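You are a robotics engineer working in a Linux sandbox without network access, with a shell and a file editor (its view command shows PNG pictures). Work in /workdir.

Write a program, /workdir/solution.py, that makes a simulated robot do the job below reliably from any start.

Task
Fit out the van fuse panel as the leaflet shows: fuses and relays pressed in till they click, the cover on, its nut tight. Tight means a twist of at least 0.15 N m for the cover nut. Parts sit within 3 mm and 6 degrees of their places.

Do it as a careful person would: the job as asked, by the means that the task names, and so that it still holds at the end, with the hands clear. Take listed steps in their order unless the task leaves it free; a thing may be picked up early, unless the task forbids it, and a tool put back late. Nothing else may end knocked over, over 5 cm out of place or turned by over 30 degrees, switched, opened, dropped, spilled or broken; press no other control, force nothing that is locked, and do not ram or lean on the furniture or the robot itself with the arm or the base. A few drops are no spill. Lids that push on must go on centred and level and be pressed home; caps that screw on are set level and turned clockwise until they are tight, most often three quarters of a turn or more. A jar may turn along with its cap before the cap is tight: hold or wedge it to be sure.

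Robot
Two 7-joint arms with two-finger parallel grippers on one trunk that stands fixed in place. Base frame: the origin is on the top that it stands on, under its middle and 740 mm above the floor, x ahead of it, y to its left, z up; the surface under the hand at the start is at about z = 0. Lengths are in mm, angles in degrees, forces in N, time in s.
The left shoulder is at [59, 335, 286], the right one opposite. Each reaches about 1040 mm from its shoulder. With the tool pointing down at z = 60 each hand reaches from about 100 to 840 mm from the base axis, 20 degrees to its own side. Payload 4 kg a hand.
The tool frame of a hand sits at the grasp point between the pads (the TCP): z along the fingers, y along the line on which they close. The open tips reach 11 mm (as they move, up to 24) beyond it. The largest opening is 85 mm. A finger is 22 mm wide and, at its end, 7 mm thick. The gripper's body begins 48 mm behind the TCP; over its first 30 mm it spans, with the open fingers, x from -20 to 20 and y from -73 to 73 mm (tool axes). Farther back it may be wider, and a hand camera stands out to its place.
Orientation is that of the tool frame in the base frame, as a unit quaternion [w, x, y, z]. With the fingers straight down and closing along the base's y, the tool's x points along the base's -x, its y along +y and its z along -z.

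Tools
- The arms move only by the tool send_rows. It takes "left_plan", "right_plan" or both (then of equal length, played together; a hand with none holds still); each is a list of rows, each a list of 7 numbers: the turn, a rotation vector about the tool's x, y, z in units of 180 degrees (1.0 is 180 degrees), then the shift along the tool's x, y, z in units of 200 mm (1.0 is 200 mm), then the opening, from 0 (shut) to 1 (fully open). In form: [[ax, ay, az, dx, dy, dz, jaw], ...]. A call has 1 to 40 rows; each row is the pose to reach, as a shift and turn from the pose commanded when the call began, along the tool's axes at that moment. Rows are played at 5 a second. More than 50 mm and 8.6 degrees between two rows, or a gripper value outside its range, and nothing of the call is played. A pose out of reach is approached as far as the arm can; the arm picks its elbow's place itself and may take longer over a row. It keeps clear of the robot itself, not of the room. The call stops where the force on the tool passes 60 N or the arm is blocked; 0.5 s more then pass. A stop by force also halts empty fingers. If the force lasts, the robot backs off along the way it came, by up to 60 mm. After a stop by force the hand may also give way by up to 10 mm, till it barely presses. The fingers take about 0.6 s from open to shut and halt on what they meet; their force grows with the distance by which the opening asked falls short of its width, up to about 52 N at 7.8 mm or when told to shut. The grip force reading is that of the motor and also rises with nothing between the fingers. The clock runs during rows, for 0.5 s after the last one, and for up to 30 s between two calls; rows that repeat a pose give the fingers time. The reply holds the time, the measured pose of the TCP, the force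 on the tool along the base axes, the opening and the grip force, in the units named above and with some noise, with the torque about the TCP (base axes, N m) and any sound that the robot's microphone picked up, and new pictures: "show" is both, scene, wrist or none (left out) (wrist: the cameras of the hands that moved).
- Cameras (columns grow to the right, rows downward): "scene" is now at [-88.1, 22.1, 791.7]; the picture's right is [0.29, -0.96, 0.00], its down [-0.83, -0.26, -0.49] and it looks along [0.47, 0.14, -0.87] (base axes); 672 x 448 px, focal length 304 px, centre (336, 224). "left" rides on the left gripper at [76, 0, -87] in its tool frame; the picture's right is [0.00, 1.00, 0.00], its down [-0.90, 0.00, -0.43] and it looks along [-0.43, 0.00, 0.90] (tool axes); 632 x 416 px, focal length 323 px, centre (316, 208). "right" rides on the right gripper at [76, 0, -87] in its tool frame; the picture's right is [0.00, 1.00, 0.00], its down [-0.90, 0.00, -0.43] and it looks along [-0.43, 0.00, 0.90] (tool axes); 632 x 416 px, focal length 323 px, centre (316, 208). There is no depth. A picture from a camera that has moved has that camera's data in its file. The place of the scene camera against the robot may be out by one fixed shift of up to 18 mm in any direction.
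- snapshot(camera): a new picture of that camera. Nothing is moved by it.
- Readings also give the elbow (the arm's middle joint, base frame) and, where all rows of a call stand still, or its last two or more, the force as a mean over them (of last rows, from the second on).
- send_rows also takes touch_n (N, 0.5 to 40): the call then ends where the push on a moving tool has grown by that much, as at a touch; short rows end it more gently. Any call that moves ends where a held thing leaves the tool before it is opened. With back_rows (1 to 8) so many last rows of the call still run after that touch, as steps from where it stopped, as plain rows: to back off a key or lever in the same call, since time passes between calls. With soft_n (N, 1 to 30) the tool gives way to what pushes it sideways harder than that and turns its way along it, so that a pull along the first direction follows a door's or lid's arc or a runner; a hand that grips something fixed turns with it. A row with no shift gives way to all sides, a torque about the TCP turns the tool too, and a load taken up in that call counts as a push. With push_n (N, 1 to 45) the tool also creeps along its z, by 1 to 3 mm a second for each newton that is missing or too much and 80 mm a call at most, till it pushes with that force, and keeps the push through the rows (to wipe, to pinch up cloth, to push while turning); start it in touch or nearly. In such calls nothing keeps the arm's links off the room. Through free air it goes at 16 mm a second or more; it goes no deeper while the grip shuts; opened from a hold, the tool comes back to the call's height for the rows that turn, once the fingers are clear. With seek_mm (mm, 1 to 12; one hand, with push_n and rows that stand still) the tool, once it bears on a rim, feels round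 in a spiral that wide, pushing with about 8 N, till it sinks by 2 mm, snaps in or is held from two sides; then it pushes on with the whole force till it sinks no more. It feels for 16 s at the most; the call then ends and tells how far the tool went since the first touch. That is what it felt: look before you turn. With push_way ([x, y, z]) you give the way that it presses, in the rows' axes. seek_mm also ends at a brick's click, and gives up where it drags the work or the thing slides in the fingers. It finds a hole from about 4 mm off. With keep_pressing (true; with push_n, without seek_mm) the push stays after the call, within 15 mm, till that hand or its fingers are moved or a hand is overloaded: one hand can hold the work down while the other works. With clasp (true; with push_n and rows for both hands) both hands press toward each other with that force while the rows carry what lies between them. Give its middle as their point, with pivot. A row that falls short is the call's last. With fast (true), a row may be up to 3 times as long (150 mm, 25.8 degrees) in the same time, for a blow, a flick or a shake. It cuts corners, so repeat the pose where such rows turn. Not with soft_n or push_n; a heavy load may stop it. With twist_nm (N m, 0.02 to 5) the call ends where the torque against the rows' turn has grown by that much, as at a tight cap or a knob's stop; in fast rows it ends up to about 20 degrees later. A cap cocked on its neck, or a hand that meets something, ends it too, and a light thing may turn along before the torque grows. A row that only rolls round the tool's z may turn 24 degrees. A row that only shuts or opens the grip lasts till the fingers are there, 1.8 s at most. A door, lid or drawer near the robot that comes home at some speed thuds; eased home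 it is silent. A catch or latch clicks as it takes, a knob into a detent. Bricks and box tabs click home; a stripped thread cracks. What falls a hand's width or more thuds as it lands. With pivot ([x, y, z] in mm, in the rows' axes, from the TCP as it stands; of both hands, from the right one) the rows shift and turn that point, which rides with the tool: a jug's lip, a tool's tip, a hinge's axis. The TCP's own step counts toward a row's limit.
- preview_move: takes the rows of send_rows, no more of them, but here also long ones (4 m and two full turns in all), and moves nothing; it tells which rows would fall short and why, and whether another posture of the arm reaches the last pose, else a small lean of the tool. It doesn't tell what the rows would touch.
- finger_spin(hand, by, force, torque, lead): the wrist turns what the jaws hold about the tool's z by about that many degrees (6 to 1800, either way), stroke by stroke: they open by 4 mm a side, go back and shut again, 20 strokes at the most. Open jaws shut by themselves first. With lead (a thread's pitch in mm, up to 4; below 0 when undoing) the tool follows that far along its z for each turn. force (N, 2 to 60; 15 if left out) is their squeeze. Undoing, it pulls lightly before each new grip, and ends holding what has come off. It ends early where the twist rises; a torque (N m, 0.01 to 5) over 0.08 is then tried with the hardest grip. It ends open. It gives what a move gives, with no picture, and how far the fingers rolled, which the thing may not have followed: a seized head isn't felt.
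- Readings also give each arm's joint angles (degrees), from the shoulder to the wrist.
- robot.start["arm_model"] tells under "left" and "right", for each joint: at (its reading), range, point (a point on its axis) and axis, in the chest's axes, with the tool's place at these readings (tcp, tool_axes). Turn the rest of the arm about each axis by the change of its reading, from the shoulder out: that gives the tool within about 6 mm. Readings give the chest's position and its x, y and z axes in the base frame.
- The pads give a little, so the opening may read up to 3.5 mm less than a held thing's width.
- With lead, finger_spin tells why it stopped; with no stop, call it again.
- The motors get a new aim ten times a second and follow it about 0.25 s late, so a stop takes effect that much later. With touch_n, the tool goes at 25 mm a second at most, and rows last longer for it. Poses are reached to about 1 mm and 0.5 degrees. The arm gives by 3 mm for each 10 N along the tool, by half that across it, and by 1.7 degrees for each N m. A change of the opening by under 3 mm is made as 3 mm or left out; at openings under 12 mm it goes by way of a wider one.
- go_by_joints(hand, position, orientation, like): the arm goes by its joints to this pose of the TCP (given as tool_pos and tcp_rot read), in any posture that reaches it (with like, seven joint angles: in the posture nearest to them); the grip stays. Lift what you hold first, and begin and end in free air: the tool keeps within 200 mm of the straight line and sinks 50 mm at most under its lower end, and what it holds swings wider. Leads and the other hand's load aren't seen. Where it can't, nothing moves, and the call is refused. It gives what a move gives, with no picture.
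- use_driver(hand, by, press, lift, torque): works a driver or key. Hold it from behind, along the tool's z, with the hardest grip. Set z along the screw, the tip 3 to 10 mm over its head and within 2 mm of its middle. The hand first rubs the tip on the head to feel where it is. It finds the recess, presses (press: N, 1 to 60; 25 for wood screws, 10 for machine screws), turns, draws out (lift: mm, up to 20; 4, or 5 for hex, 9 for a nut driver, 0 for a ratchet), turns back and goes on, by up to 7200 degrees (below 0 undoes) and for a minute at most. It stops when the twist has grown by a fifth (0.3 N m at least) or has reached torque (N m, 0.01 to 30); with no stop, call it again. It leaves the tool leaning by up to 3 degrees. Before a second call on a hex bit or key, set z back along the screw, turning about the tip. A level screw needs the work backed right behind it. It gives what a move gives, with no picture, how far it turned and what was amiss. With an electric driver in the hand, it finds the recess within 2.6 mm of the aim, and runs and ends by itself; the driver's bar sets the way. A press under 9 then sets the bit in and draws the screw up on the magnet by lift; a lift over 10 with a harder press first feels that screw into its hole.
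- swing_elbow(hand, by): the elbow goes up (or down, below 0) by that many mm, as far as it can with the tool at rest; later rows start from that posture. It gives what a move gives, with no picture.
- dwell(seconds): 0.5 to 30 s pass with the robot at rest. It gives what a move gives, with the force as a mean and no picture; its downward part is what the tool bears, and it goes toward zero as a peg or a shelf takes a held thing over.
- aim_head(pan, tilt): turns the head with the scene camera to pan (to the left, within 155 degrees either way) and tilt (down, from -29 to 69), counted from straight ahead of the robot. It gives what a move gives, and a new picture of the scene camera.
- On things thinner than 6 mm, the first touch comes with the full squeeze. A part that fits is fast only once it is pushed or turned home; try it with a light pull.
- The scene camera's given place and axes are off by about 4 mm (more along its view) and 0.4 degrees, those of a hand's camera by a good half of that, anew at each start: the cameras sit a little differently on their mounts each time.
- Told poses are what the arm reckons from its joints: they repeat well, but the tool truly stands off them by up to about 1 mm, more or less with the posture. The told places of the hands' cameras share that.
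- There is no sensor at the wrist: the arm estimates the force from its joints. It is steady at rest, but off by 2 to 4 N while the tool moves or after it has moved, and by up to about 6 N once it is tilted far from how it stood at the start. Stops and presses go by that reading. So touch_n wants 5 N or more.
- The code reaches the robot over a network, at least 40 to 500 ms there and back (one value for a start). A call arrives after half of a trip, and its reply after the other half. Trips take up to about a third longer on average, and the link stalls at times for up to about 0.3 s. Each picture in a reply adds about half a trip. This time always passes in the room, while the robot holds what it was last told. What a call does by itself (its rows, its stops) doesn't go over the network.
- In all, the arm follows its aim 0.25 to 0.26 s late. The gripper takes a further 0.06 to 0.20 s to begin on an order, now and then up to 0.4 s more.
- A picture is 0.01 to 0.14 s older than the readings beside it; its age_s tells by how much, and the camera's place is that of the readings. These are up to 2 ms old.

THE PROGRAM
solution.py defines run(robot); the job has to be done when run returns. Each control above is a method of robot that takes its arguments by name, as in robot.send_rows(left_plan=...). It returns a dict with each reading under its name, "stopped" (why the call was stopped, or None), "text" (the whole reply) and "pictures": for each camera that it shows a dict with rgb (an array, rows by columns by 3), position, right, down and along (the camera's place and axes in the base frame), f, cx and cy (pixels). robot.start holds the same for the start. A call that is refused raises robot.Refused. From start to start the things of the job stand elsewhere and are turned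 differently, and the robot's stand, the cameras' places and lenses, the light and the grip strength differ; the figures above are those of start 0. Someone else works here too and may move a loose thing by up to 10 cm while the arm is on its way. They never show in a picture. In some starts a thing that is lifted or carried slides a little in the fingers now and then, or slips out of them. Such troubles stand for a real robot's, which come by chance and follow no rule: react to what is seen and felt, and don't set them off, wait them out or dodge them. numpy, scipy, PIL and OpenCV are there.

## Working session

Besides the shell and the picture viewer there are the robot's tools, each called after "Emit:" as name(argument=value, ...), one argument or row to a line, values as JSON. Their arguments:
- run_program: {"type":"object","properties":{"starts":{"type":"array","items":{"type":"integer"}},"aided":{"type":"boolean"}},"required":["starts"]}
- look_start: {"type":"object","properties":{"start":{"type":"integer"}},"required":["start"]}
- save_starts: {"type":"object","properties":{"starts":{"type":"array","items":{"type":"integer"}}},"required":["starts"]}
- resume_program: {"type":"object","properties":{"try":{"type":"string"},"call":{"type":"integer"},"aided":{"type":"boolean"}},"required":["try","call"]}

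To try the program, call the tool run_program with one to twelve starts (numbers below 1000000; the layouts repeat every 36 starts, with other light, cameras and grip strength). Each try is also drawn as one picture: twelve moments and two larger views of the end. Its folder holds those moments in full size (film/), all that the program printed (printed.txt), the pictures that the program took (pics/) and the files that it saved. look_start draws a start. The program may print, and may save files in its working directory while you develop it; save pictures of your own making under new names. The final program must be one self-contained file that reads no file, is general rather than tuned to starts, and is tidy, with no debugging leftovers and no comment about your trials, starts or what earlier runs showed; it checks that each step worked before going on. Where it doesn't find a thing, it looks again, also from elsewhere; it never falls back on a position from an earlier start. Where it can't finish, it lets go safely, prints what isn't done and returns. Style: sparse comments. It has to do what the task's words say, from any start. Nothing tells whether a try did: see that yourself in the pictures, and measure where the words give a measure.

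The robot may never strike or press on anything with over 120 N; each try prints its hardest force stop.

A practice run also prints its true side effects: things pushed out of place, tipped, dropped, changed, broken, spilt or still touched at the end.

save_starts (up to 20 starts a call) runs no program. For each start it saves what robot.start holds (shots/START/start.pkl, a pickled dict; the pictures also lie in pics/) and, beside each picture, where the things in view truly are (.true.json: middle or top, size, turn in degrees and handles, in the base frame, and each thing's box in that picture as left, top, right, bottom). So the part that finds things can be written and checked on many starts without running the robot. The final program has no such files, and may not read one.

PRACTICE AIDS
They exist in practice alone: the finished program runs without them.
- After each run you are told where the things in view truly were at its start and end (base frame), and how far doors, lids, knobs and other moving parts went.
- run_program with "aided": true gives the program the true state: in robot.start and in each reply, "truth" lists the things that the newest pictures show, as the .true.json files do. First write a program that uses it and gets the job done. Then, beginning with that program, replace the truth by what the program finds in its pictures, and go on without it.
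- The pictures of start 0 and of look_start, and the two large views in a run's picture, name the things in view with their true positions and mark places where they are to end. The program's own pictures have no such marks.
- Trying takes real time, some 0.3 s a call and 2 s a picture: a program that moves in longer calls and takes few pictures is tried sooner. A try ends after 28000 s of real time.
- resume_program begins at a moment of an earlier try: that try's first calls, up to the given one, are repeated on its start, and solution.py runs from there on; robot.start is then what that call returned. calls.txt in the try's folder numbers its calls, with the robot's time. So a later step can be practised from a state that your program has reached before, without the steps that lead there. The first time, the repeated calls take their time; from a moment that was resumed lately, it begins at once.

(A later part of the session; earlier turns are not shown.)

```bash
cd /workdir/dev; wc -l src/*.py; cat src/10_base.py src/20_see.py
```

```text
  166 src/10_base.py
  340 src/20_see.py
  155 src/30_models.py
  190 src/40_room.py
  144 src/50_drive.py
  297 src/60_scene.py
  219 src/70_reach.py
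  435 src/80_job.py
 1946 total
import collections
import contextlib
import functools
import itertools
import re

import cv2
import numpy as np
from scipy import ndimage
from scipy.spatial.distance import cdist
from scipy.spatial.transform import Rotation

X, Y, Z = np.eye(3)
HANDS = ("left", "right")


def turn(axis, degrees):
    return Rotation.from_rotvec(unit(axis) * np.radians(degrees)).as_matrix()


def unit(v):
    v = np.asarray(v, float)
    return v / np.maximum(np.linalg.norm(v, axis=-1, keepdims=True), 1e-12)


def norm(v):
    return np.linalg.norm(v, axis=-1)


class Pose:
    """A rigid frame. `a * b` chains two frames, `a(points)` maps points out of a."""

    def __init__(self, p=(0, 0, 0), R=np.eye(3)):
        self.p, self.R = np.array(p, float), np.array(R, float)

    def __mul__(self, other):
        return Pose(self(other.p), self.R @ other.R)

    def __call__(self, points):
        return np.asarray(points, float) @ self.R.T + self.p

    @property
    def inv(self):
        return Pose(-self.R.T @ self.p, self.R.T)

    @property
    def rotvec(self):
        return Rotation.from_matrix(self.R).as_rotvec()

    def shifted(self, by):
        return Pose(self.p + by, self.R)

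    def back(self, by):
        return self.shifted(-by * self.R[:, 2])

    def nudged(self, step):
        """Shift by step[:3] and turn by step[3:] about the frame's own origin, in outer axes."""
        return Pose(self.p + step[:3], Rotation.from_rotvec(step[3:]).as_matrix() @ self.R)

    def apart(self, other):
        return norm(self.p - other.p), np.degrees(norm((self.inv * other).rotvec))


def frame(p, z, y):
    z = unit(z)
    x = unit(np.cross(y, z))
    return Pose(p, np.column_stack([x, np.cross(z, x), z]))


def flat(x, y, yaw, z=0.0):
    return Pose((x, y, z), turn(Z, yaw))


def yaw_of(v):
    return np.degrees(np.arctan2(v[1], v[0]))


def grid(*axes):
    return np.stack(np.meshgrid(*axes, indexing="ij"), -1).reshape(-1, len(axes))


class Chain:
    """Kinematics of one arm, for many postures at once."""

    def __init__(self, start, hand):
        model = start["arm_model"][hand]
        chest = Pose(start["chest position"], np.transpose(start["chest axes"]))
        self.limits = np.array(model["range"], float)
        self.points, self.axes = chest(model["point"]), unit(np.array(model["axis"]) @ chest.R.T)
        tool = chest * Pose(model["tcp"], Rotation.from_matrix(np.transpose(model["tool_axes"])).as_matrix())
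        R, t = self.links(-np.array([model["at"]]))
        self.home = Pose(t[0, 6], R[0, 6]) * tool
        self.points = np.einsum("kij,kj->ki", R[0], self.points) + t[0]
        self.axes = np.einsum("kij,kj->ki", R[0], self.axes)

    def links(self, Q):
        K = np.cross(np.eye(3), self.axes[:, None])
        a = np.radians(Q)[..., None, None]
        R = np.eye(3) + np.sin(a) * K + (1 - np.cos(a)) * (K @ K)
        t = self.points - np.einsum("nkij,kj->nki", R, self.points)
        for k in range(1, 7):
            t[:, k] = np.einsum("nij,nj->ni", R[:, k - 1], t[:, k]) + t[:, k - 1]
            R[:, k] = R[:, k - 1] @ R[:, k]
        return R, t

    def tools(self, Q):
        R, t = self.links(Q)
        return R[:, 6] @ self.home.p + t[:, 6], R[:, 6] @ self.home.R

    def tool(self, q):
        p, R = self.tools(np.array([q], float))
        return Pose(p[0], R[0])

    def settle(self, Q, p, rot, steps=5):
        """The nearest postures that put the tool at p, rot, and which of them get there within the limits."""
        Q = np.array(Q, float)
        for step in range(steps + 1):
            R, t = self.links(Q)
            tcp = R[:, 6] @ self.home.p + t[:, 6]
            off = rot @ (R[:, 6] @ self.home.R).transpose(0, 2, 1)
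            error = np.hstack([p - tcp, 200 * Rotation.from_matrix(off).as_rotvec()])
            if step == steps:
                break
            axes = np.einsum("nkij,kj->nki", R, self.axes)
            arms = tcp[:, None] - np.einsum("nkij,kj->nki", R, self.points) - t
            J = np.concatenate([np.cross(axes, arms), 200 * axes], 2)
            move = np.degrees(J @ np.linalg.solve(J.transpose(0, 2, 1) @ J + 20 * np.eye(6), error[..., None]))[..., 0]
            Q += move * np.minimum(1, 25 / np.maximum(np.abs(move).max(1, keepdims=True), 1e-9))
        return Q, (norm(error) < 0.5) & (self.slack(Q) > 0)

    def slack(self, Q):
        return np.minimum(Q - self.limits[:, 0], self.limits[:, 1] - Q).min(-1) - 3

    def postures(self, poses, swivels=np.arange(-88, 89, 22)):
        """Joint angles that reach the poses, and the index of the pose that each one reaches."""
        p, rot = np.array([a.p for a in poses]), np.array([a.R for a in poses])
        shoulder, elbow, wrist = self.points[[1, 3, 5]]
        upper, fore = elbow[2] - shoulder[2], wrist[2] - elbow[2]
        reach = p - (self.home.p[2] - wrist[2]) * rot[:, :, 2] - shoulder
        near = np.flatnonzero((norm(reach) > 235) & (norm(reach) < upper + fore - 8))
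        if not len(near):
            return np.zeros((0, 7)), near
        index, swivel, flip, twist = grid(near, swivels, (1, -1), (1, -1)).T
        way, span = unit(reach[index]), norm(reach[index])[:, None]
        side = unit(np.cross(Z, way))
        swivel = np.radians(swivel)[:, None]
        out = np.cos(swivel) * np.cross(way, side) + np.sin(swivel) * side
        along = (upper ** 2 - fore ** 2 + span ** 2) / (2 * span)
        up = unit(along * way + np.sqrt(upper ** 2 - along ** 2) * out)
        on = unit(span * way - upper * up)
        hinge = unit(np.cross(up, on))
        first = np.stack([np.cross(hinge, up), hinge, up], -1)
        second = np.stack([np.cross(hinge, on), hinge, on], -1)
        last = second.transpose(0, 2, 1) @ rot[index] @ self.home.R.T

        def euler(M, sign):
            return [np.arctan2(sign * M[:, 1, 2], sign * M[:, 0, 2]), sign * np.arccos(np.clip(M[:, 2, 2], -1, 1)),
                    np.arctan2(sign * M[:, 2, 1], -sign * M[:, 2, 0])]

        Q = np.degrees(np.column_stack(euler(first, flip) + [np.arccos((up * on).sum(1))] + euler(last, twist)))
        Q *= np.sign(self.axes.sum(1))
        keep = self.slack(Q) > -4
        if not keep.any():
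            return Q[keep], index[keep]
        Q, good = self.settle(Q[keep], p[index[keep]], rot[index[keep]], 3)
        return Q[good], index[keep][good]


class Box:
    def __init__(self, low, high):
        low, high = np.array(low, float), np.array(high, float)
        self.middle, self.half = (low + high) / 2, np.abs(high - low) / 2

    def corners(self, grow=0.0):
        return self.middle + (self.half + grow) * grid((-1, 1), (-1, 1), (-1, 1))

    def skin(self, step):
        points = grid(*[np.linspace(-1, 1, int(np.ceil(2 * h / step)) + 1) for h in self.half])
        return self.middle + self.half * points[np.abs(points).max(1) == 1]

    def edges(self):
        for k, s, t in itertools.product(range(3), (-1, 1), (-1, 1)):
            a, b, c = np.roll(np.eye(3), -k, 0)
            middle = self.middle + self.half * (s * b + t * c)
            yield middle - self.half * a, middle + self.half * a, s * b, t * c

    def spots(self, paint, step, normals=(X, Y, Z, -X, -Y, -Z)):
        """Patches of the faces: middle, normal, area and paint."""
        for normal in normals:
            counts = np.where(normal, 1, np.maximum(1, np.round(2 * self.half / step))).astype(int)
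            area = np.prod(np.where(normal, 1, 2 * self.half / counts))
            for cell in grid(*[(2 * np.arange(n) + 1) / n - 1 for n in counts]):
                yield self.middle + self.half * (cell + normal), normal, area, paint

    def blocks(self, eye, points, grow=0.0):
        """Whether the box cuts the lines from the eye to the points."""
        enter, leave = 0.0, 1.0
        for k in range(3):
            way = points[..., k] - eye[..., k]
            way = np.where(np.abs(way) < 1e-9, 1e-9, way)
            middle, half = (self.middle[k] - eye[..., k]) / way, (self.half[k] + grow) / np.abs(way)
            enter, leave = np.maximum(enter, middle - half), np.minimum(leave, middle + half)
        return enter < leave


def rectangle(x0, x1, y0, y1, z):
    ring = np.array([(x0, y0, z), (x1, y0, z), (x1, y1, z), (x0, y1, z)], float)
    return [(a, b, Z, Z) for a, b in zip(ring, np.roll(ring, -1, 0))]


def circle(radius, z, sides=24):
    angles = np.linspace(0, 2 * np.pi, sides + 1)
    ring = np.column_stack([radius * np.cos(angles), radius * np.sin(angles), np.full(sides + 1, z)])
    return [(a, b, Z, unit((a + b) * (1, 1, 0))) for a, b in zip(ring, ring[1:])]


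class Outline:
    """Points along a thing's edges, each with the two faces that meet there, and the boxes that hide them."""

    def __init__(self, edges, solids, step):
        self.solids = solids
        rows = []
        for a, b, one, other in edges:
            count = max(1, int(norm(b - a) / step))
            for s in (np.arange(count) + 0.5) / count:
                rows.append((a + s * (b - a), unit(b - a), one, other))
        self.points, self.along, self.one, self.other = np.array(rows, float).transpose(1, 0, 2)

    def visible(self, eye):
        """Which points the eye sees, and which of all lie on the silhouette."""
        sight = unit(eye - self.points)
        one, other = (sight * self.one).sum(1), (sight * self.other).sum(1)
        rim = np.minimum(one, other) < 0.02
        seen = (np.maximum(one, other) > 0.02) & (rim | (np.minimum(one, other) > 0.2))
        for solid in self.solids:
            seen &= ~solid.blocks(eye, self.points + 0.3 * sight, -0.05)
        return seen, rim


class Coat:
    """Patches of a thing's surface with their paints, and the box that may hide them."""

    def __init__(self, spots, core, blur):
        points, normals, areas, paints = zip(*spots)
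        self.points, self.normals, self.areas = np.array(points), np.array(normals), np.array(areas)
        self.paints = {paint: np.flatnonzero(np.array(paints) == paint) for paint in sorted(set(paints))}
        self.own = np.array([not paint.startswith("not ") for paint in paints])
        self.core, self.blur = core, blur


# Colours are taken relative to the table's. Hue range and least saturation of the strong ones:
TABLE_TINT = np.array([0.83, 1, 0.82], np.float32)
HUES = {"red": (-14, 13, 0.33), "orange": (13, 32, 0.48), "yellow": (33, 60, 0.53), "green": (102, 150, 0.33),
        "blue": (198, 240, 0.33), "tan": (20, 48, 0.25)}


def ramp(value, zero, width):
    return np.clip((value - zero) / width, -1, 1)


def band(value, low, high, width):
    return np.minimum(ramp(value, low, width), ramp(value, high, -width))


class Lens:
    """What is learnt of a camera: the corrections to its told pose, and how the table looks in it."""

    def __init__(self):
        self.shift, self.fix, self.table = np.zeros(3), Pose(), 80 * TABLE_TINT


class View:
    """One picture. `screens` and `fingers` are posed boxes, `balls` spheres, that show the robot itself."""

    def __init__(self, picture, lens):
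        self.rgb = np.asarray(picture["rgb"], np.float32)
        axes = np.column_stack([picture["right"], picture["down"], picture["along"]])
        self.told = Pose(picture["position"], Rotation.from_matrix(axes).as_matrix())
        self.lens, self.screens, self.fingers, self.balls = lens, [], [], np.zeros((0, 4))
        self.f, self.centre = picture["f"], np.array([picture["cx"], picture["cy"]]) - 0.5
        self.size = np.array(self.rgb.shape[1::-1])
        self.tone = cv2.GaussianBlur(np.sqrt(self.rgb + 8), (0, 0), 0.7)
        smooth = cv2.blur(self.rgb, (5, 5)) + 2
        red, blue = np.log(smooth[..., 0] / smooth[..., 1]), np.log(smooth[..., 2] / smooth[..., 1])
        plain = (red > -0.4) & (red < -0.08) & (blue > -0.38) & (blue < -0.04) & (smooth[..., 1] > 35)
        plain = ndimage.minimum_filter(plain, 9)
        if plain.mean() > 0.02:
            lens.table = np.median(self.rgb[plain], 0)
        self.colour = cv2.GaussianBlur(self.rgb, (0, 0), 0.6) / lens.table * TABLE_TINT + 0.02
        self.mask()

    @property
    def pose(self):
        return self.told.shifted(self.lens.shift) * self.lens.fix

    def pixels(self, local):
        return self.centre + self.f * local[..., :2] / np.maximum(local[..., 2:], 1)

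    def project(self, points):
        return self.pixels(self.pose.inv(points))

    def scale(self, points):
        """Pixels per mm."""
        return self.f / norm(points - self.pose.p)

    def inside(self, uv, border=3):
        return ((uv > border) & (uv < self.size - 1 - border)).all(-1)

    def on_plane(self, uv, z):
        uv = (np.asarray(uv, float) - self.centre) / self.f
        way = np.concatenate([uv, np.ones_like(uv[..., :1])], -1) @ self.pose.R.T
        return self.pose.p + way * (z - self.pose.p[2]) / np.minimum(way[..., 2:], -1e-3)

    def mask(self, screens=(), fingers=True):
        """From now on, leave out the pixels that show the robot or these screens."""
        screens = self.screens + self.fingers * fingers + list(screens)
        hulls = [pose(box.corners())[:, None] + grow * BALL for pose, boxes, grow in screens for box in boxes]
        hulls += [ball[:3] + ball[3] * BALL for ball in self.balls]
        self.open, self.maps, camera = np.ones(self.rgb.shape[:2], np.uint8), {}, self.pose.inv
        for hull in hulls:
            local = camera(np.maximum(hull.reshape(-1, 3), (-np.inf, -np.inf, 0)))
            if local[:, 2].max() > 20:
                local[:, 2] = np.maximum(local[:, 2], 20)
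                cv2.fillConvexPoly(self.open, cv2.convexHull(np.round(self.pixels(local)).astype(np.int32)), 0)

    def sees(self, points):
        local = self.pose.inv(points)
        uv = self.pixels(local)
        return (local[..., 2] > 30) & self.inside(uv) & (sample(self.open, uv) > 0)

    def clarity(self, model, pose):
        """Pixels per mm on a thing, less for what is hidden of it."""
        return self.scale(pose.p) * self.sees(pose(model.coat.points[model.coat.own])).mean() ** 2

    def paint(self, name, blur=0.0):
        """For each pixel, from -1 to 1, whether it has that paint; 0 where nothing can be told."""
        blur = 0 if blur < 0.6 else round(2 * np.log2(blur)) / 2 + 1
        if (name, blur) not in self.maps:
            self.maps[name, blur] = cv2.GaussianBlur(self.paint(name), (0, 0), 2 ** (blur - 1)) if blur \
                else (self.likeness(name) * self.open).astype(np.float32)
        return self.maps[name, blur]

    def likeness(self, name):
        if name.startswith("not "):
            return -np.maximum(self.likeness(name[4:]), 0)
        hue, saturation, bright = cv2.split(cv2.cvtColor(self.colour, cv2.COLOR_RGB2HSV))
        if name in HUES:
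            low, high, least = HUES[name]
            least *= 0.8 if self.told.p[2] > 600 else 1  # from afar, small things blur into the table
            hued = band((hue + 60) % 360 - 60, low, high, 3)
            return np.minimum.reduce([hued, ramp(saturation, least, 0.07), ramp(bright, 0.25, 0.1)])
        red, blue = np.log(self.colour[..., 0] / self.colour[..., 1]), np.log(self.colour[..., 2] / self.colour[..., 1])
        grey = np.minimum(band(red, -0.09, 0.15, 0.04), band(blue, -0.25, 0.25, 0.06))
        if name == "grey":
            return np.minimum(grey, np.clip(bright - 0.3, 0.15, 1))
        if name == "paper":
            return np.minimum.reduce([band(red, -0.08, 0.2, 0.04), band(blue, -0.45, 0.1, 0.06), np.clip(bright - 0.2, 0, 1)])
        if name == "light":
            return np.minimum(grey, ramp(bright, 0.95, 0.2))
        if name == "dark":
            return np.minimum(ramp(red, -0.1, 0.04), ramp(bright, 0.95, -0.15))
        table = np.minimum.reduce([band(red, -0.32, -0.1, 0.04), band(blue, -0.36, -0.06, 0.04), ramp(bright, 0.4, 0.1)])
        if name == "table":
            return table
        # Clear plastic looks paler and bluer than the table round it.
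        haze = cv2.GaussianBlur(blue + 0.5 * np.log(bright), (0, 0), 1)
        size = tuple(self.size // 8)
        weight = cv2.resize(((table > 0) & (self.open > 0)).astype(np.float32), size, interpolation=cv2.INTER_AREA) > 0.99
        level, small = 0.0, cv2.resize(haze, size, interpolation=cv2.INTER_AREA)
        keep = weight
        for _ in range(3):
            level = cv2.GaussianBlur(small * keep, (0, 0), 7) / (cv2.GaussianBlur(np.float32(keep), (0, 0), 7) + 1e-9)
            keep = weight & (small < level + 0.04)
        hazy = ramp(haze - cv2.resize(level, tuple(self.size)), 0.055, 0.04)
        if name == "bare":
            return np.minimum(table, -hazy)
        return np.minimum.reduce([hazy, band(red, -0.32, -0.02, 0.03), ramp(blue, 0.2, -0.05)])

    def agreement(self, coat, colour, p, R):
        """For each pose, how many pixels speak for the coat there less those against it, and how many it covers."""
        camera = self.pose
        p, R = (p - camera.p) @ camera.R, camera.R.T @ R
        eye = -np.einsum("nji,nj->ni", R, p)[:, None]
        local = coat.points @ R.transpose(0, 2, 1) + p[:, None]
        facing = np.maximum(((eye - coat.points) * coat.normals).sum(2), 0)
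        weight = coat.areas * facing / norm(local) * np.minimum(self.f / norm(local), 3 / coat.blur) ** 2 * (local[..., 2] > 30)
        if coat.core is not None:
            weight *= ~coat.core.blocks(eye, coat.points, -0.2)
        uv = self.pixels(local)
        blur = coat.blur * self.f / np.median(norm(p))
        votes = sum((weight[:, index] * sample(self.paint(colour if paint == "own" else paint, blur), uv[:, index])).sum(1)
                    for paint, index in coat.paints.items())
        return votes, (weight * sample(self.open, uv)) @ coat.own

    def creases(self):
        """How near each pixel is to an edge; eight maps, one below the other, for the ways in which it may run."""
        gx, gy = (cv2.Sobel(self.tone, cv2.CV_32F, k, 1 - k) / 8 for k in (1, 0))
        steepest, maps = np.sqrt((gx ** 2 + gy ** 2).sum(2)), []
        for angle in np.arange(8) * np.pi / 8:
            across = np.array([-np.sin(angle), np.cos(angle)], np.float32)
            slope = norm(gx * across[0] + gy * across[1])
            beside = [cv2.warpAffine(slope, np.c_[np.eye(2), s * across], tuple(self.size)) for s in (-1, 1)]
            crest = (slope >= np.maximum(*beside)) * (slope > 0.85 * steepest) * np.clip((slope - 0.06) / 0.2, 0, 1)
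            crest = crest.astype(np.float32)
            maps.append(np.maximum.reduce([cv2.dilate(crest, np.ones((k, k))) * (1.2 - 0.2 * k) for k in (1, 3, 5)]))
        return np.vstack(maps)

    def trace(self, outline, pose, shifts):
        """For each shift of the pose, the share of the outline near edges; those that the shifts move count most."""
        seen = outline.visible(pose.inv(self.pose.p))[0]
        points = pose(outline.points[seen])
        along = unit(self.project(points + outline.along[seen] @ pose.R.T) - self.project(points))
        way = np.round(np.arctan2(along[:, 1], along[:, 0]) * 8 / np.pi) % 8
        uv = self.project(points + shifts[:, None])
        weight = (uv * along[:, ::-1] * (1, -1)).sum(2).std(0) + 0.1
        shown = self.inside(uv) * sample(self.open, uv)
        weight *= shown.any(0)
        return np.where(shown, sample(self.creases, uv + np.outer(way, (0, self.size[1]))), 0.2) @ weight / max(weight.sum(), 1)

    def match(self, outline, local, reach):
        """Seek the outline's edges in the picture, across themselves; `local` is its pose in the camera's frame."""
        seen, rim = outline.visible(local.inv.p)
        uv = self.pixels(local(outline.points))
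        index = np.flatnonzero(seen & self.inside(uv, reach + 2) & (sample(self.open, uv) > 0))
        uv = uv[index]
        along = unit(self.pixels(local(outline.points[index] + 0.1 * outline.along[index])) - uv)
        across = along[:, ::-1] * (1, -1)
        steps = np.arange(-reach - 1, reach + 1.01, 0.5)
        lines = uv[:, None] + steps[:, None] * across[:, None]
        profile = sum(sample(self.tone, lines + s * along[:, None]) for s in (-1, 0, 1)) / 3
        slope = norm(profile[:, 2:] - profile[:, :-2])
        before, here, after = slope[:, :-2], slope[:, 1:-1], slope[:, 2:]
        merit = np.sqrt(here) * (here >= before) * (here >= after) * np.exp(-0.7 * (steps[2:-2] / reach) ** 2)
        best = np.arange(len(index)), merit.argmax(1)
        a, b, c = before[best], here[best], after[best]
        offset = steps[2:-2][best[1]] + 0.25 * np.clip((c - a) / np.maximum(2 * b - a - c, 1e-6), -1, 1)
        weight = np.clip((b - 0.08) / 0.4, 0, 1) * (merit[best] > 0) * np.where(rim[index], 1, 0.6)
        return index, across, (uv * across).sum(1) + offset, weight


BALL = 1.06 * unit(np.delete(grid(*[(-1, 0, 1)] * 3), 13, 0))


def sample(image, uv):
    spots = np.clip(uv.reshape(-1, 2), -9, 9999).astype(np.float32)
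    count = len(spots)
    spots = np.vstack([spots, np.zeros((512 - count % 512, 2), np.float32)]).reshape(-1, 512, 2)
    values = cv2.remap(image, spots, None, cv2.INTER_LINEAR)
    return values.reshape(-1, *image.shape[2:])[:count].reshape(uv.shape[:-1] + image.shape[2:])


def align(sights, place, spread, reaches=(6, 4, 3, 2, 2)):
    """Move outlines onto the edges in pictures.

    sights: (outline, view) pairs. place(x) gives their poses in the cameras' frames; x starts at zero and is
    expected within `spread`. Returns x and the share of the edge points that were found in place.
    """
    spread = np.asarray(spread, float)
    x, share = np.zeros(len(spread)), 0.0
    for reach in reaches:
        found = [view.match(outline, local, reach) for (outline, view), local in zip(sights, place(x))]
        weight = np.concatenate([m[3] for m in found])
        if len(weight) < 8:
            return x, 0.0

        def misfit(x):
            return np.concatenate([(view.pixels(local(outline.points[m[0]])) * m[1]).sum(1) - m[2]
                                   for (outline, view), local, m in zip(sights, place(x), found)])

        error = misfit(x)
        J = np.column_stack([(misfit(x + d) - error) * 1e3 for d in np.diag(spread) / 1e3])
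        step = np.zeros(len(x))
        for scale in reach * np.array([0.6, 0.4, 0.3, 0.25]):
            w = weight / (1 + ((error + J @ step) / scale) ** 2) ** 2
            step = -np.linalg.solve((J.T * w) @ J + np.eye(len(x)), (J.T * w) @ error + x / spread)
        x = x + step * spread
        share = np.mean(np.minimum(2 * weight, 1) * (np.abs(error + J @ step) < 1))
    return x, share


def freedoms(shifts, turns, mm, degrees):
    """The ways in which a pose may vary, each with its usual size."""
    return np.array([np.r_[mm * np.array(v), 0, 0, 0] for v in shifts]
                    + [np.r_[0, 0, 0, np.radians(degrees) * np.array(v)] for v in turns])


def climb(views, coat, colour, pose, ways, rounds=7):
    """The pose nearby where the coat agrees best with the pictures, its votes, and the area that it covers."""
    rng = np.random.default_rng(0)
    for k in range(rounds):
        steps = rng.normal(size=(14 * len(ways), len(ways))) @ ways * 0.65 ** k
        steps[0] = 0
        p, R = pose.p + steps[:, :3], Rotation.from_rotvec(steps[:, 3:]).as_matrix() @ pose.R
        votes, area = np.sum([view.agreement(coat, colour, p, R) for view in views], 0)
        best = votes.argmax()
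        pose = Pose(p[best], R[best])
    return pose, votes[best], area[best]


def snap(views, outline, pose, ways, reaches=(4, 3, 2, 2)):
    """The pose nearby where the outline lies on the pictures' edges, and the share of it that does."""
    cameras = [view.pose.inv for view in views]
    x, share = align([(outline, view) for view in views], lambda x: [c * pose.nudged(x @ ways) for c in cameras],
                     np.ones(len(ways)), reaches)
    return pose.nudged(x @ ways), share
```

```bash
cd /workdir/dev; cat src/30_models.py src/40_room.py
```

```text
class Model:
    """A kind of thing: the boxes that it fills, its look, and the ways in which it can rest (which axis is up)."""

    def __init__(self, boxes, coat, outline=None, rests=(Z,), turns=range(0, 180, 10)):
        self.boxes, self.body, self.coat, self.outline = boxes, boxes[0], coat, outline
        self.corners = np.vstack([box.corners() for box in boxes])
        low, high = self.corners.min(0), self.corners.max(0)
        half = (high - low) / 2
        count = int(np.ceil(half[0] / half[1]))
        self.balls = np.array([(*((low + high) / 2 + x * X), norm(half / (count, 1, 1)))
                               for x in half[0] * (np.arange(1, 2 * count) / count - 1)])
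        self.rests = [[turn(Z, yaw) @ frame((0, 0, 0), up, np.roll(up, -1)).R.T for yaw in turns] for up in rests]


def plug_model(thick, wide, tall, bevel, pin_rows, pin_span, pin_length, pin_paint, marks=()):
    """A fuse or relay, from its body's middle: z runs from the pins to the head, x across the pins' flat side."""
    half = np.array([thick, wide, tall]) / 2
    body = Box(-half, half)
    pins = [Box((x - 0.4, s * pin_span[0], -half[2] - pin_length), (x + 0.4, s * pin_span[1], -half[2]))
            for x in pin_rows for s in (-1, 1)]
    spots = list(body.spots("own", 5.5)) + [spot for pin in pins for spot in pin.spots(pin_paint, 4, (X, -X))]
    rounded = Box(bevel - half, half - bevel)
    edges = list(rounded.edges()) + [e for pin in pins for e in pin.edges() if norm(e[1] - e[0]) > 2 and e[0][2] < -half[2]]
    edges += [edge for x in marks for edge in rectangle(x - 0.8, x + 0.8, -10, 10, half[2] + 0.1)]
    reach = pin_rows[-1] + 0.4, pin_span[1], -half[2]
    boxes = [body, Box((-reach[0], -reach[1], reach[2] - pin_length), reach)]
    return Model(boxes, Coat(spots, body, 1.6), Outline(edges, [rounded] + pins, 1.5), (X, Y, -Z, Z), range(0, 360, 15))


# The panel's frame: on the table under the stud, x away from the terminals, y away from the label.
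BOARD_TOP, LEDGE, POCKET_FLOOR, BLOCK_TOP, STUD_TOP = 12.0, 26.0, 30.0, 34.0, 78.0
FUSE_SLOTS, RELAY_SLOTS = (-72, -48, -24, 24, 48, 72), (-112, 112)


def panel_model():
    board, skirt = Box((-190, -70, 0), (170, 60, BOARD_TOP)), Box((-141.8, -29.7, BOARD_TOP), (141.8, 29.7, LEDGE))
    block = Box((-136.4, -24.5, LEDGE), (136.4, 24.5, BLOCK_TOP))
    stud, terminals = Box((-3, -3, BLOCK_TOP), (3, 3, STUD_TOP)), Box((-178, -25, BOARD_TOP), (-142, 25, 32))
    edges = rectangle(-136.4, 136.4, -24.5, 24.5, BLOCK_TOP) + list(skirt.edges())
    edges += rectangle(-189.8, 169.8, -69.8, 59.8, BOARD_TOP - 0.6) + rectangle(-135.2, 135.2, -62.2, -33.9, BOARD_TOP)
    for x in FUSE_SLOTS:
        edges += rectangle(x - 5.1, x + 5.1, -15, 15, BLOCK_TOP)
    for x in RELAY_SLOTS:
        edges += rectangle(x - 14.65, x + 14.65, -14.65, 14.65, BLOCK_TOP)
        for slit in (x - 8, x + 8):
            edges += rectangle(slit - 1.3, slit + 1.3, -11.2, 11.2, POCKET_FLOOR)
    rims = [Box((-136.4, s * 15, LEDGE), (136.4, s * 24.5, BLOCK_TOP)) for s in (-1, 1)]
    solids = [Box((-136.4, -24.5, LEDGE), (136.4, 24.5, POCKET_FLOOR)), skirt, stud, terminals] + rims
    faces = [("dark", -136, 136, -24, 24, BLOCK_TOP), ("light", -135, 135, -62, -34, BOARD_TOP),
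             ("tan", -142, 142, 30, 60, BOARD_TOP), ("tan", 142, 170, -70, 60, BOARD_TOP),
             ("tan", -190, -142, -70, -25, BOARD_TOP), ("tan", -190, -142, 25, 60, BOARD_TOP)]
    spots = [spot for paint, x0, x1, y0, y1, z in faces for spot in Box((x0, y0, 0), (x1, y1, z)).spots(paint, 20, (Z,))]
    coat = Coat(spots, Box((-138, -26, 0), (138, 26, BLOCK_TOP)), 5)
    return Model([board, skirt, block, stud, terminals], coat, Outline(edges, solids, 3), turns=range(0, 360, 10))


def slab_model(length, width, height, paint, side_paint, edges=None):
    box = Box((-length / 2, -width / 2, 0), (length / 2, width / 2, height))
    verge = [Box((-length / 2, s * (width / 2 + 3), 0), (length / 2, s * (width / 2 + 18), 0)) for s in (-1, 1)]
    verge += [Box((s * (length / 2 + 3), -width / 2, 0), (s * (length / 2 + 18), width / 2, 0)) for s in (-1, 1)]
    spots = [*box.spots(paint, 17, (Z,)), *box.spots(side_paint, 17, (X, Y, -X, -Y))]
    spots += [spot for strip in verge for spot in strip.spots("not " + paint, 24, (Z,))]
    return Model([box], Coat(spots, box, 5), Outline(edges or list(box.edges()), [box], 4))


def nut_model():
    spots, edges = [], []
    for s in (-1, 1):
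        edges += [(a, b, s * Z, side) for a, b, _, side in circle(11.75, 6.6 * s)]
        edges += [(a, b, s * Z, s * Z) for a, b, _, _ in circle(3.3, 7 * s, 10)]
        spots += [(a, s * Z, 25, "own") for a, *_ in circle(10, 7 * s, 12) + circle(5.6, 7 * s, 6)]
        spots += [(a, unit(a * (1, 1, 0)), 34, "own") for a, *_ in circle(12.2, 3.5 * s, 16)]
        spots += [(7 * s * Z, s * Z, 60, "not yellow")]
    slices = [Box((-a, -b, -7), (a, b, 7)) for a, b in ((12.2, 3), (10.6, 7), (7, 10.6), (3, 12.2))]
    model = Model(slices, Coat(spots, None, 1.4), Outline(edges, [], 1.5), (Z, X), range(0, 180, 20))
    model.body = Box((-12.2, -12.2, -7), (12.2, 12.2, 7))
    return model


def leaflet_model():
    """A sheet that leans back on a prop; x runs along its foot, and it faces -y."""
    half, foot, ridge, top = 210, 96, 38, 265
    up = np.array([0, foot + ridge, top])
    normal = unit(np.cross(X, up))

    def patches(xs, shares, area, paint):
        return [(x * X - foot * Y + share * up, normal, area, paint) for x, share in grid(xs, shares)]

    xs, shares = np.linspace(-190, 190, 10), np.linspace(0.06, 0.94, 7)
    spots = patches(xs, shares, 1800, "paper") + patches((-228, 228), shares, 3000, "not paper")
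    spots += patches(xs, [1.06], 3000, "not paper") + [((x, -foot - 16, 0), Z, 3000, "not paper") for x in xs]
    steps = [Box((-half, -foot + (foot + ridge) * h, top * h), (half, foot - (foot - ridge) * h, top * (h + 0.1)))
             for h in np.arange(10) / 10]
    return Model(steps, Coat(spots, None, 10), turns=range(0, 360, 10))


PANEL, NUT, LEAFLET = panel_model(), nut_model(), leaflet_model()
FUSE = plug_model(8.9, 29.1, 21.3, 0.45, (0,), (4.45, 12.5), 12.7, "grey")
RELAY = plug_model(28, 28, 25, 0.2, (-8, 8), (3.9, 10.3), 11, "yellow", (-8, 8))
COVER = slab_model(280, 56, 36, "clear", "clear",
                   rectangle(-140, 140, -28, 28, 36) + [(a, b, Z, Z) for a, b, _, _ in circle(3.6, 36, 16)] * 3)
FUSE_HOLDER, RELAY_HOLDER = (slab_model(length, 50, 16, "light", "grey") for length in (250, 110))
SPARE_FUSE, LABEL = Box((-5, -15, 16), (5, 15, 38)), Box((-135, -62, BOARD_TOP - 1), (135, -34, BOARD_TOP))
FUSE_HOLDER.boxes.append(SPARE_FUSE)

# The hand, in its tool frame.
DOWN = np.diag([-1.0, 1, -1])
MOUNT = Pose((75.65, 0, -86.9), np.column_stack([Y, turn(Y, -25.45) @ -X, turn(Y, -25.45) @ Z]))
FULL_OPEN = 85.2
GIVE = 0.3  # mm per N along the tool


def tip_reach(opening):
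    return -32.6 + np.sqrt(57.15 ** 2 - (opening / 2 - 5.8) ** 2)


def hand_boxes(opening):
    half, tip = opening / 2, tip_reach(opening)
    boxes = []
    for s in (-1, 1):
        boxes += [Box((-11, s * half, tip - 37.5), (11, s * (half + 7.5), tip)),
                  Box((-11, s * half, tip - 37.5), (11, s * (half + 13.5), tip - 5.5)),
                  Box((-19.5, s * half, tip - 54), (19.5, s * (half + 19), tip - 37)),
                  Box((-14, s * half, tip - 56), (14, s * (half + 33), tip - 41)),
                  Box((-19.5, s * half / 3, tip - 72), (19.5, s * min(half + 45, 75), tip - 54))]
    return boxes + [Box((-20, -64 - half / 4, -92), (20, 64 + half / 4, -48)), Box((-57, -19, -132), (-30, 19, -80)),
                    Box((-39, -39, -150), (39, 39, -86))]


WRIST_BALLS = np.array([(0, 0, -110, 44), (0, 0, -150, 43), (0, 0, -195, 42), (0, 0, -240, 42), (-42, 0, -105, 33),
                        (80, 0, -97, 23), (52, 0, -113, 14), (52, -30, -157, 22), (52, 0, -157, 22), (52, 30, -157, 22)], float)


def hand_balls(opening):
    half, tip = opening / 2, tip_reach(opening)
    balls = [(0, 0, -72, 38)]
    for s in (-1, 1):
        balls += [(0, s * (half + 5), tip - 8, 13), (0, s * (half + 7), tip - 26, 15), (0, s * (half + 16), tip - 49, 22),
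                  (0, s * (44 + half / 4), -68, 26)]
    return np.vstack([WRIST_BALLS, balls])


@functools.cache
def hand_skin(opening):
    return np.vstack([box.skin(5 if box.middle[2] > -20 else 9) for box in hand_boxes(opening)])


# Joint, share of the way to the next joint, and radius of the balls that fill an arm.
ARM_BALLS = [(0, 0.2, 50), (0, 0.6, 52), (1, 0, 64), (1, 0.3, 54), (1, 0.6, 48), (2, 0, 48), (2, 0.35, 48),
             (2, 0.7, 54), (3, 0, 63), (3, 0.3, 52), (3, 0.55, 44), (3, 0.8, 42), (4, 0, 42), (4, 0.5, 46), (5, 0, 52)]
ARM_END = len(ARM_BALLS)
WRIST_END = ARM_END + len(WRIST_BALLS)
BUMP = 40  # the radius reckoned for an unseen thing that an arm has met


class Failed(Exception):
    """A step didn't work out; it may be tried again."""


class Stuck(Exception):
    """The job can't go on."""


class Thing:
    """`sharp` is the pixels per mm of the picture that its pose comes from, `fit` how well it matched there.

    It is `sure` if the latest picture showed it well, and `studied` if it was measured from several sides.
    """

    def __init__(self, name, model, pose, sharp=0.0, fit=0.0):
        self.name, self.model, self.pose, self.sharp, self.fit = name, model, pose, sharp, fit
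        self.sure = self.studied = self.fitted = False

    def blocks(self):
        return [(self.pose * Pose(box.middle), box.half, 0) for box in self.model.boxes]

    def screen(self, grow):
        return self.pose, self.model.boxes, grow


def rod(a, b, radius):
    a, b = np.array(a, float), np.array(b, float)
    return frame((a + b) / 2, b - a, Y), np.array([0, 0, norm(b - a) / 2]), radius


TRUNK = [rod((0, 0, 0), (0, 0, 35), 48), rod((-3, 0, 100), (-160, 0, 755), 24), rod((-150, 0, 790), (-105, 0, 795), 70),
         (Pose((-33, 0, 88)), np.array([105, 28, 13]), 1)]


def hand_blocks(pose, opening):
    return [(pose * Pose(box.middle), box.half, 0) for box in hand_boxes(opening)] \
        + [(pose * Pose(ball[:3]), np.zeros(3), ball[3]) for ball in WRIST_BALLS]


class Room:
    """Rounded boxes that the arms must keep off, and the table; `back` is a frame on its back edge, y pointing out."""

    def __init__(self, blocks, back=None, feet=None):
        self.back, self.feet = back, feet
        self.p, self.R = np.array([b[0].p for b in blocks]), np.array([b[0].R for b in blocks])
        self.half, self.round = np.array([b[1] for b in blocks], float), np.array([b[2] for b in blocks], float)
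        self.extent = np.einsum("bij,bj->bi", np.abs(self.R), self.half) + self.round[:, None]

    def gap(self, points, horizon=100):
        """Distance from each point to the nearest box, up to the horizon."""
        spots = points.reshape(-1, 3)
        gap = np.full(len(spots), float(horizon))
        x, y, z = np.ascontiguousarray(spots.T)
        for p, R, half, radius, extent in zip(self.p, self.R, self.half, self.round, self.extent + horizon):
            near = np.flatnonzero((z < p[2] + extent[2]) & (np.abs(x - p[0]) < extent[0]) & (np.abs(y - p[1]) < extent[1]))
            if len(near):
                out = np.abs((spots[near] - p) @ R) - half
                gap[near] = np.minimum(gap[near], norm(np.maximum(out, 0)) + np.minimum(out.max(1), 0) - radius)
        return gap.reshape(points.shape[:-1])

    def clearance(self, balls):
        """For each posture's balls, their distance from the boxes, the table and the arm's own lower links."""
        moving = balls[:, 3:]
        gap = (np.minimum(self.gap(moving[..., :3]), moving[..., 2]) - moving[..., 3]).min(1)
        return np.minimum(gap, ball_gap(balls[:, ARM_END - 1:], balls[:, :6]))

    def leeway(self, balls):
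        """How far each ball keeps from the strip along the back edge, into which plants or the like may hang."""
        if self.back is None:
            return np.full(balls.shape[:-1], -1.0)
        reach = norm(balls[..., None, :2] - self.feet).min(-1)
        strip = np.clip(np.minimum(1.3 * reach - 50, balls[..., 2]), 25, 175)
        return -self.back.inv(balls[..., :3])[..., 1] - balls[..., 3] - strip


def ball_gap(a, b):
    """Least distance between two sets of balls (x, y, z, radius), for each set along the leading axes."""
    square = (a[..., :3] ** 2).sum(-1)[..., None] + (b[..., :3] ** 2).sum(-1)[..., None, :] \
        - 2 * a[..., :3] @ np.swapaxes(b[..., :3], -1, -2)
    return (np.sqrt(np.maximum(square, 0)) - a[..., None, 3] - b[..., None, :, 3]).min((-1, -2))


class Arm:
    """`aim` is the pose commanded, `trail` the waypoints so far; `grip` is the `held` thing's pose in the tool's frame.

    Each of the `bumps` holds, for each ball, a place that it had better keep away from.
    """

    def __init__(self, start, name):
        self.name, self.chain, self.lens = name, Chain(start, name), Lens()
        points = self.chain.points
        self.ball_links = [k for k, _, _ in ARM_BALLS]
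        self.ball_homes = np.array([(*(points[k] + s * (points[k + 1] - points[k])), r) for k, s, r in ARM_BALLS])
        self.foot = rod(points[0] * (1, 1, 0), points[0], 53)
        self.held, self.grip, self.trail, self.bumps = None, None, [], np.zeros((0, WRIST_END, 3))
        self.read(start)
        self.aim, self.jaw = self.pose, min(self.width, FULL_OPEN)

    def read(self, reply):
        w, *v = reply[self.name + "_tcp_rot"]
        self.pose = Pose(reply[self.name + "_tool_pos"], Rotation.from_quat([*v, w]).as_matrix())
        self.q, self.width = np.array(reply[self.name + "_joint angles"], float), reply[self.name + "_width"]
        self.force = np.array(reply[self.name + "_wrist_force"], float)
        if self.held:
            self.held.pose = self.pose * self.grip

    def balls(self, Q, opening=None, load=None):
        """The arm's balls, from the shoulder out, then the hand's and those of what it carries."""
        R, t = self.chain.links(np.atleast_2d(Q))
        hand = hand_balls(self.width if opening is None else opening)
        if load is not None:
            hand = np.vstack([hand, load])
        homes = np.vstack([self.ball_homes[:, :3], self.chain.home(hand[:, :3])])
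        links = self.ball_links + [6] * len(hand)
        centres = np.einsum("nkij,kj->nki", R[:, links], homes) + t[:, links]
        radii = np.broadcast_to(np.r_[self.ball_homes[:, 3], hand[:, 3]][:, None], (*centres.shape[:2], 1))
        return np.concatenate([centres, radii], 2)

    def blocks(self):
        return hand_blocks(self.pose, self.width)

    def holds(self):
        width = span(self.held.model, self.grip)
        return max(self.jaw + 1.5, width - 5) < self.width < width + 3

    def load(self):
        return None if self.held is None else placed(self.held.model.balls, self.grip)


def span(model, grip):
    return np.ptp(grip(model.corners)[:, 1])


def placed(balls, pose):
    return np.column_stack([pose(balls[:, :3]), balls[:, 3]])


def find_path(arm, goal, gaps, rng, tries=300):
    """Joint waypoints to the goal along which none of the gaps(Q) is below zero, or below what it is at the ends."""
    chain, start, trail = arm.chain, arm.q, arm.trail[-8:]
    ends = np.array([start, goal])
    end_gaps = gaps(ends)

    def free(a, b):
        Q = np.linspace(a, b, int(np.abs(a - b)[:4].sum() / 2 + np.abs(a - b)[4:].sum() / 6) + 2)
        eased = end_gaps - 1 + 0.5 * np.abs(Q[:, None] - ends).max(2, keepdims=True)
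        return Q, (gaps(Q) >= np.minimum(0, eased.min(1))).all(1)

    def grow(tree, parents, target):
        nearest = int(norm((np.array(tree) - target) * (1, 1, 1, 1, 0.5, 0.5, 0.2)).argmin())
        Q, good = free(tree[nearest], target)
        count = len(Q) if good.all() else int(good.argmin()) - 2
        if count < 3 and not good.all():
            return None
        tree.append(Q[count - 1])
        parents.append(nearest)
        return good.all()

    def branch(tree, parents):
        index, nodes = len(tree) - 1, []
        while index is not None:
            nodes.append(tree[index])
            index = parents[index]
        return nodes

    if free(start, goal)[1].all():
        return [start, goal]
    sides, path = [([start], [None]), ([goal], [None])], None
    for k in range(tries):
        one, other = sides[k % 2], sides[1 - k % 2]
        target = start + rng.random() * (goal - start) + rng.normal(size=7) * (12 + 70 * k / tries)
        target = np.clip(target, chain.limits[:, 0] + 5, chain.limits[:, 1] - 5)
        if trail and k > 20 and one is sides[0]:
            target = trail.pop()
        if grow(*one, target) is not None and grow(*other, one[0][-1]):
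            path = branch(*sides[0])[::-1] + branch(*sides[1])[1:]
            break
    for _ in range(40 if path else 0):
        (i, s), (j, t) = [divmod(v, 1) for v in np.sort(rng.random(2)) * (len(path) - 1)]
        i, j = int(i), int(j)
        a, b = path[i] + s * (path[i + 1] - path[i]), path[j] + t * (path[j + 1] - path[j])
        if j > i and free(a, b)[1].all():
            path = path[:i + 1] + [a, b] + path[j + 1:]
    kept = [0]
    while path and kept[-1] < len(path) - 1:
        i = kept[-1]
        kept.append(next((j for j in range(len(path) - 1, i + 1, -1) if free(path[i], path[j])[1].all()), i + 1))
    return path and [path[i] for i in kept]
```

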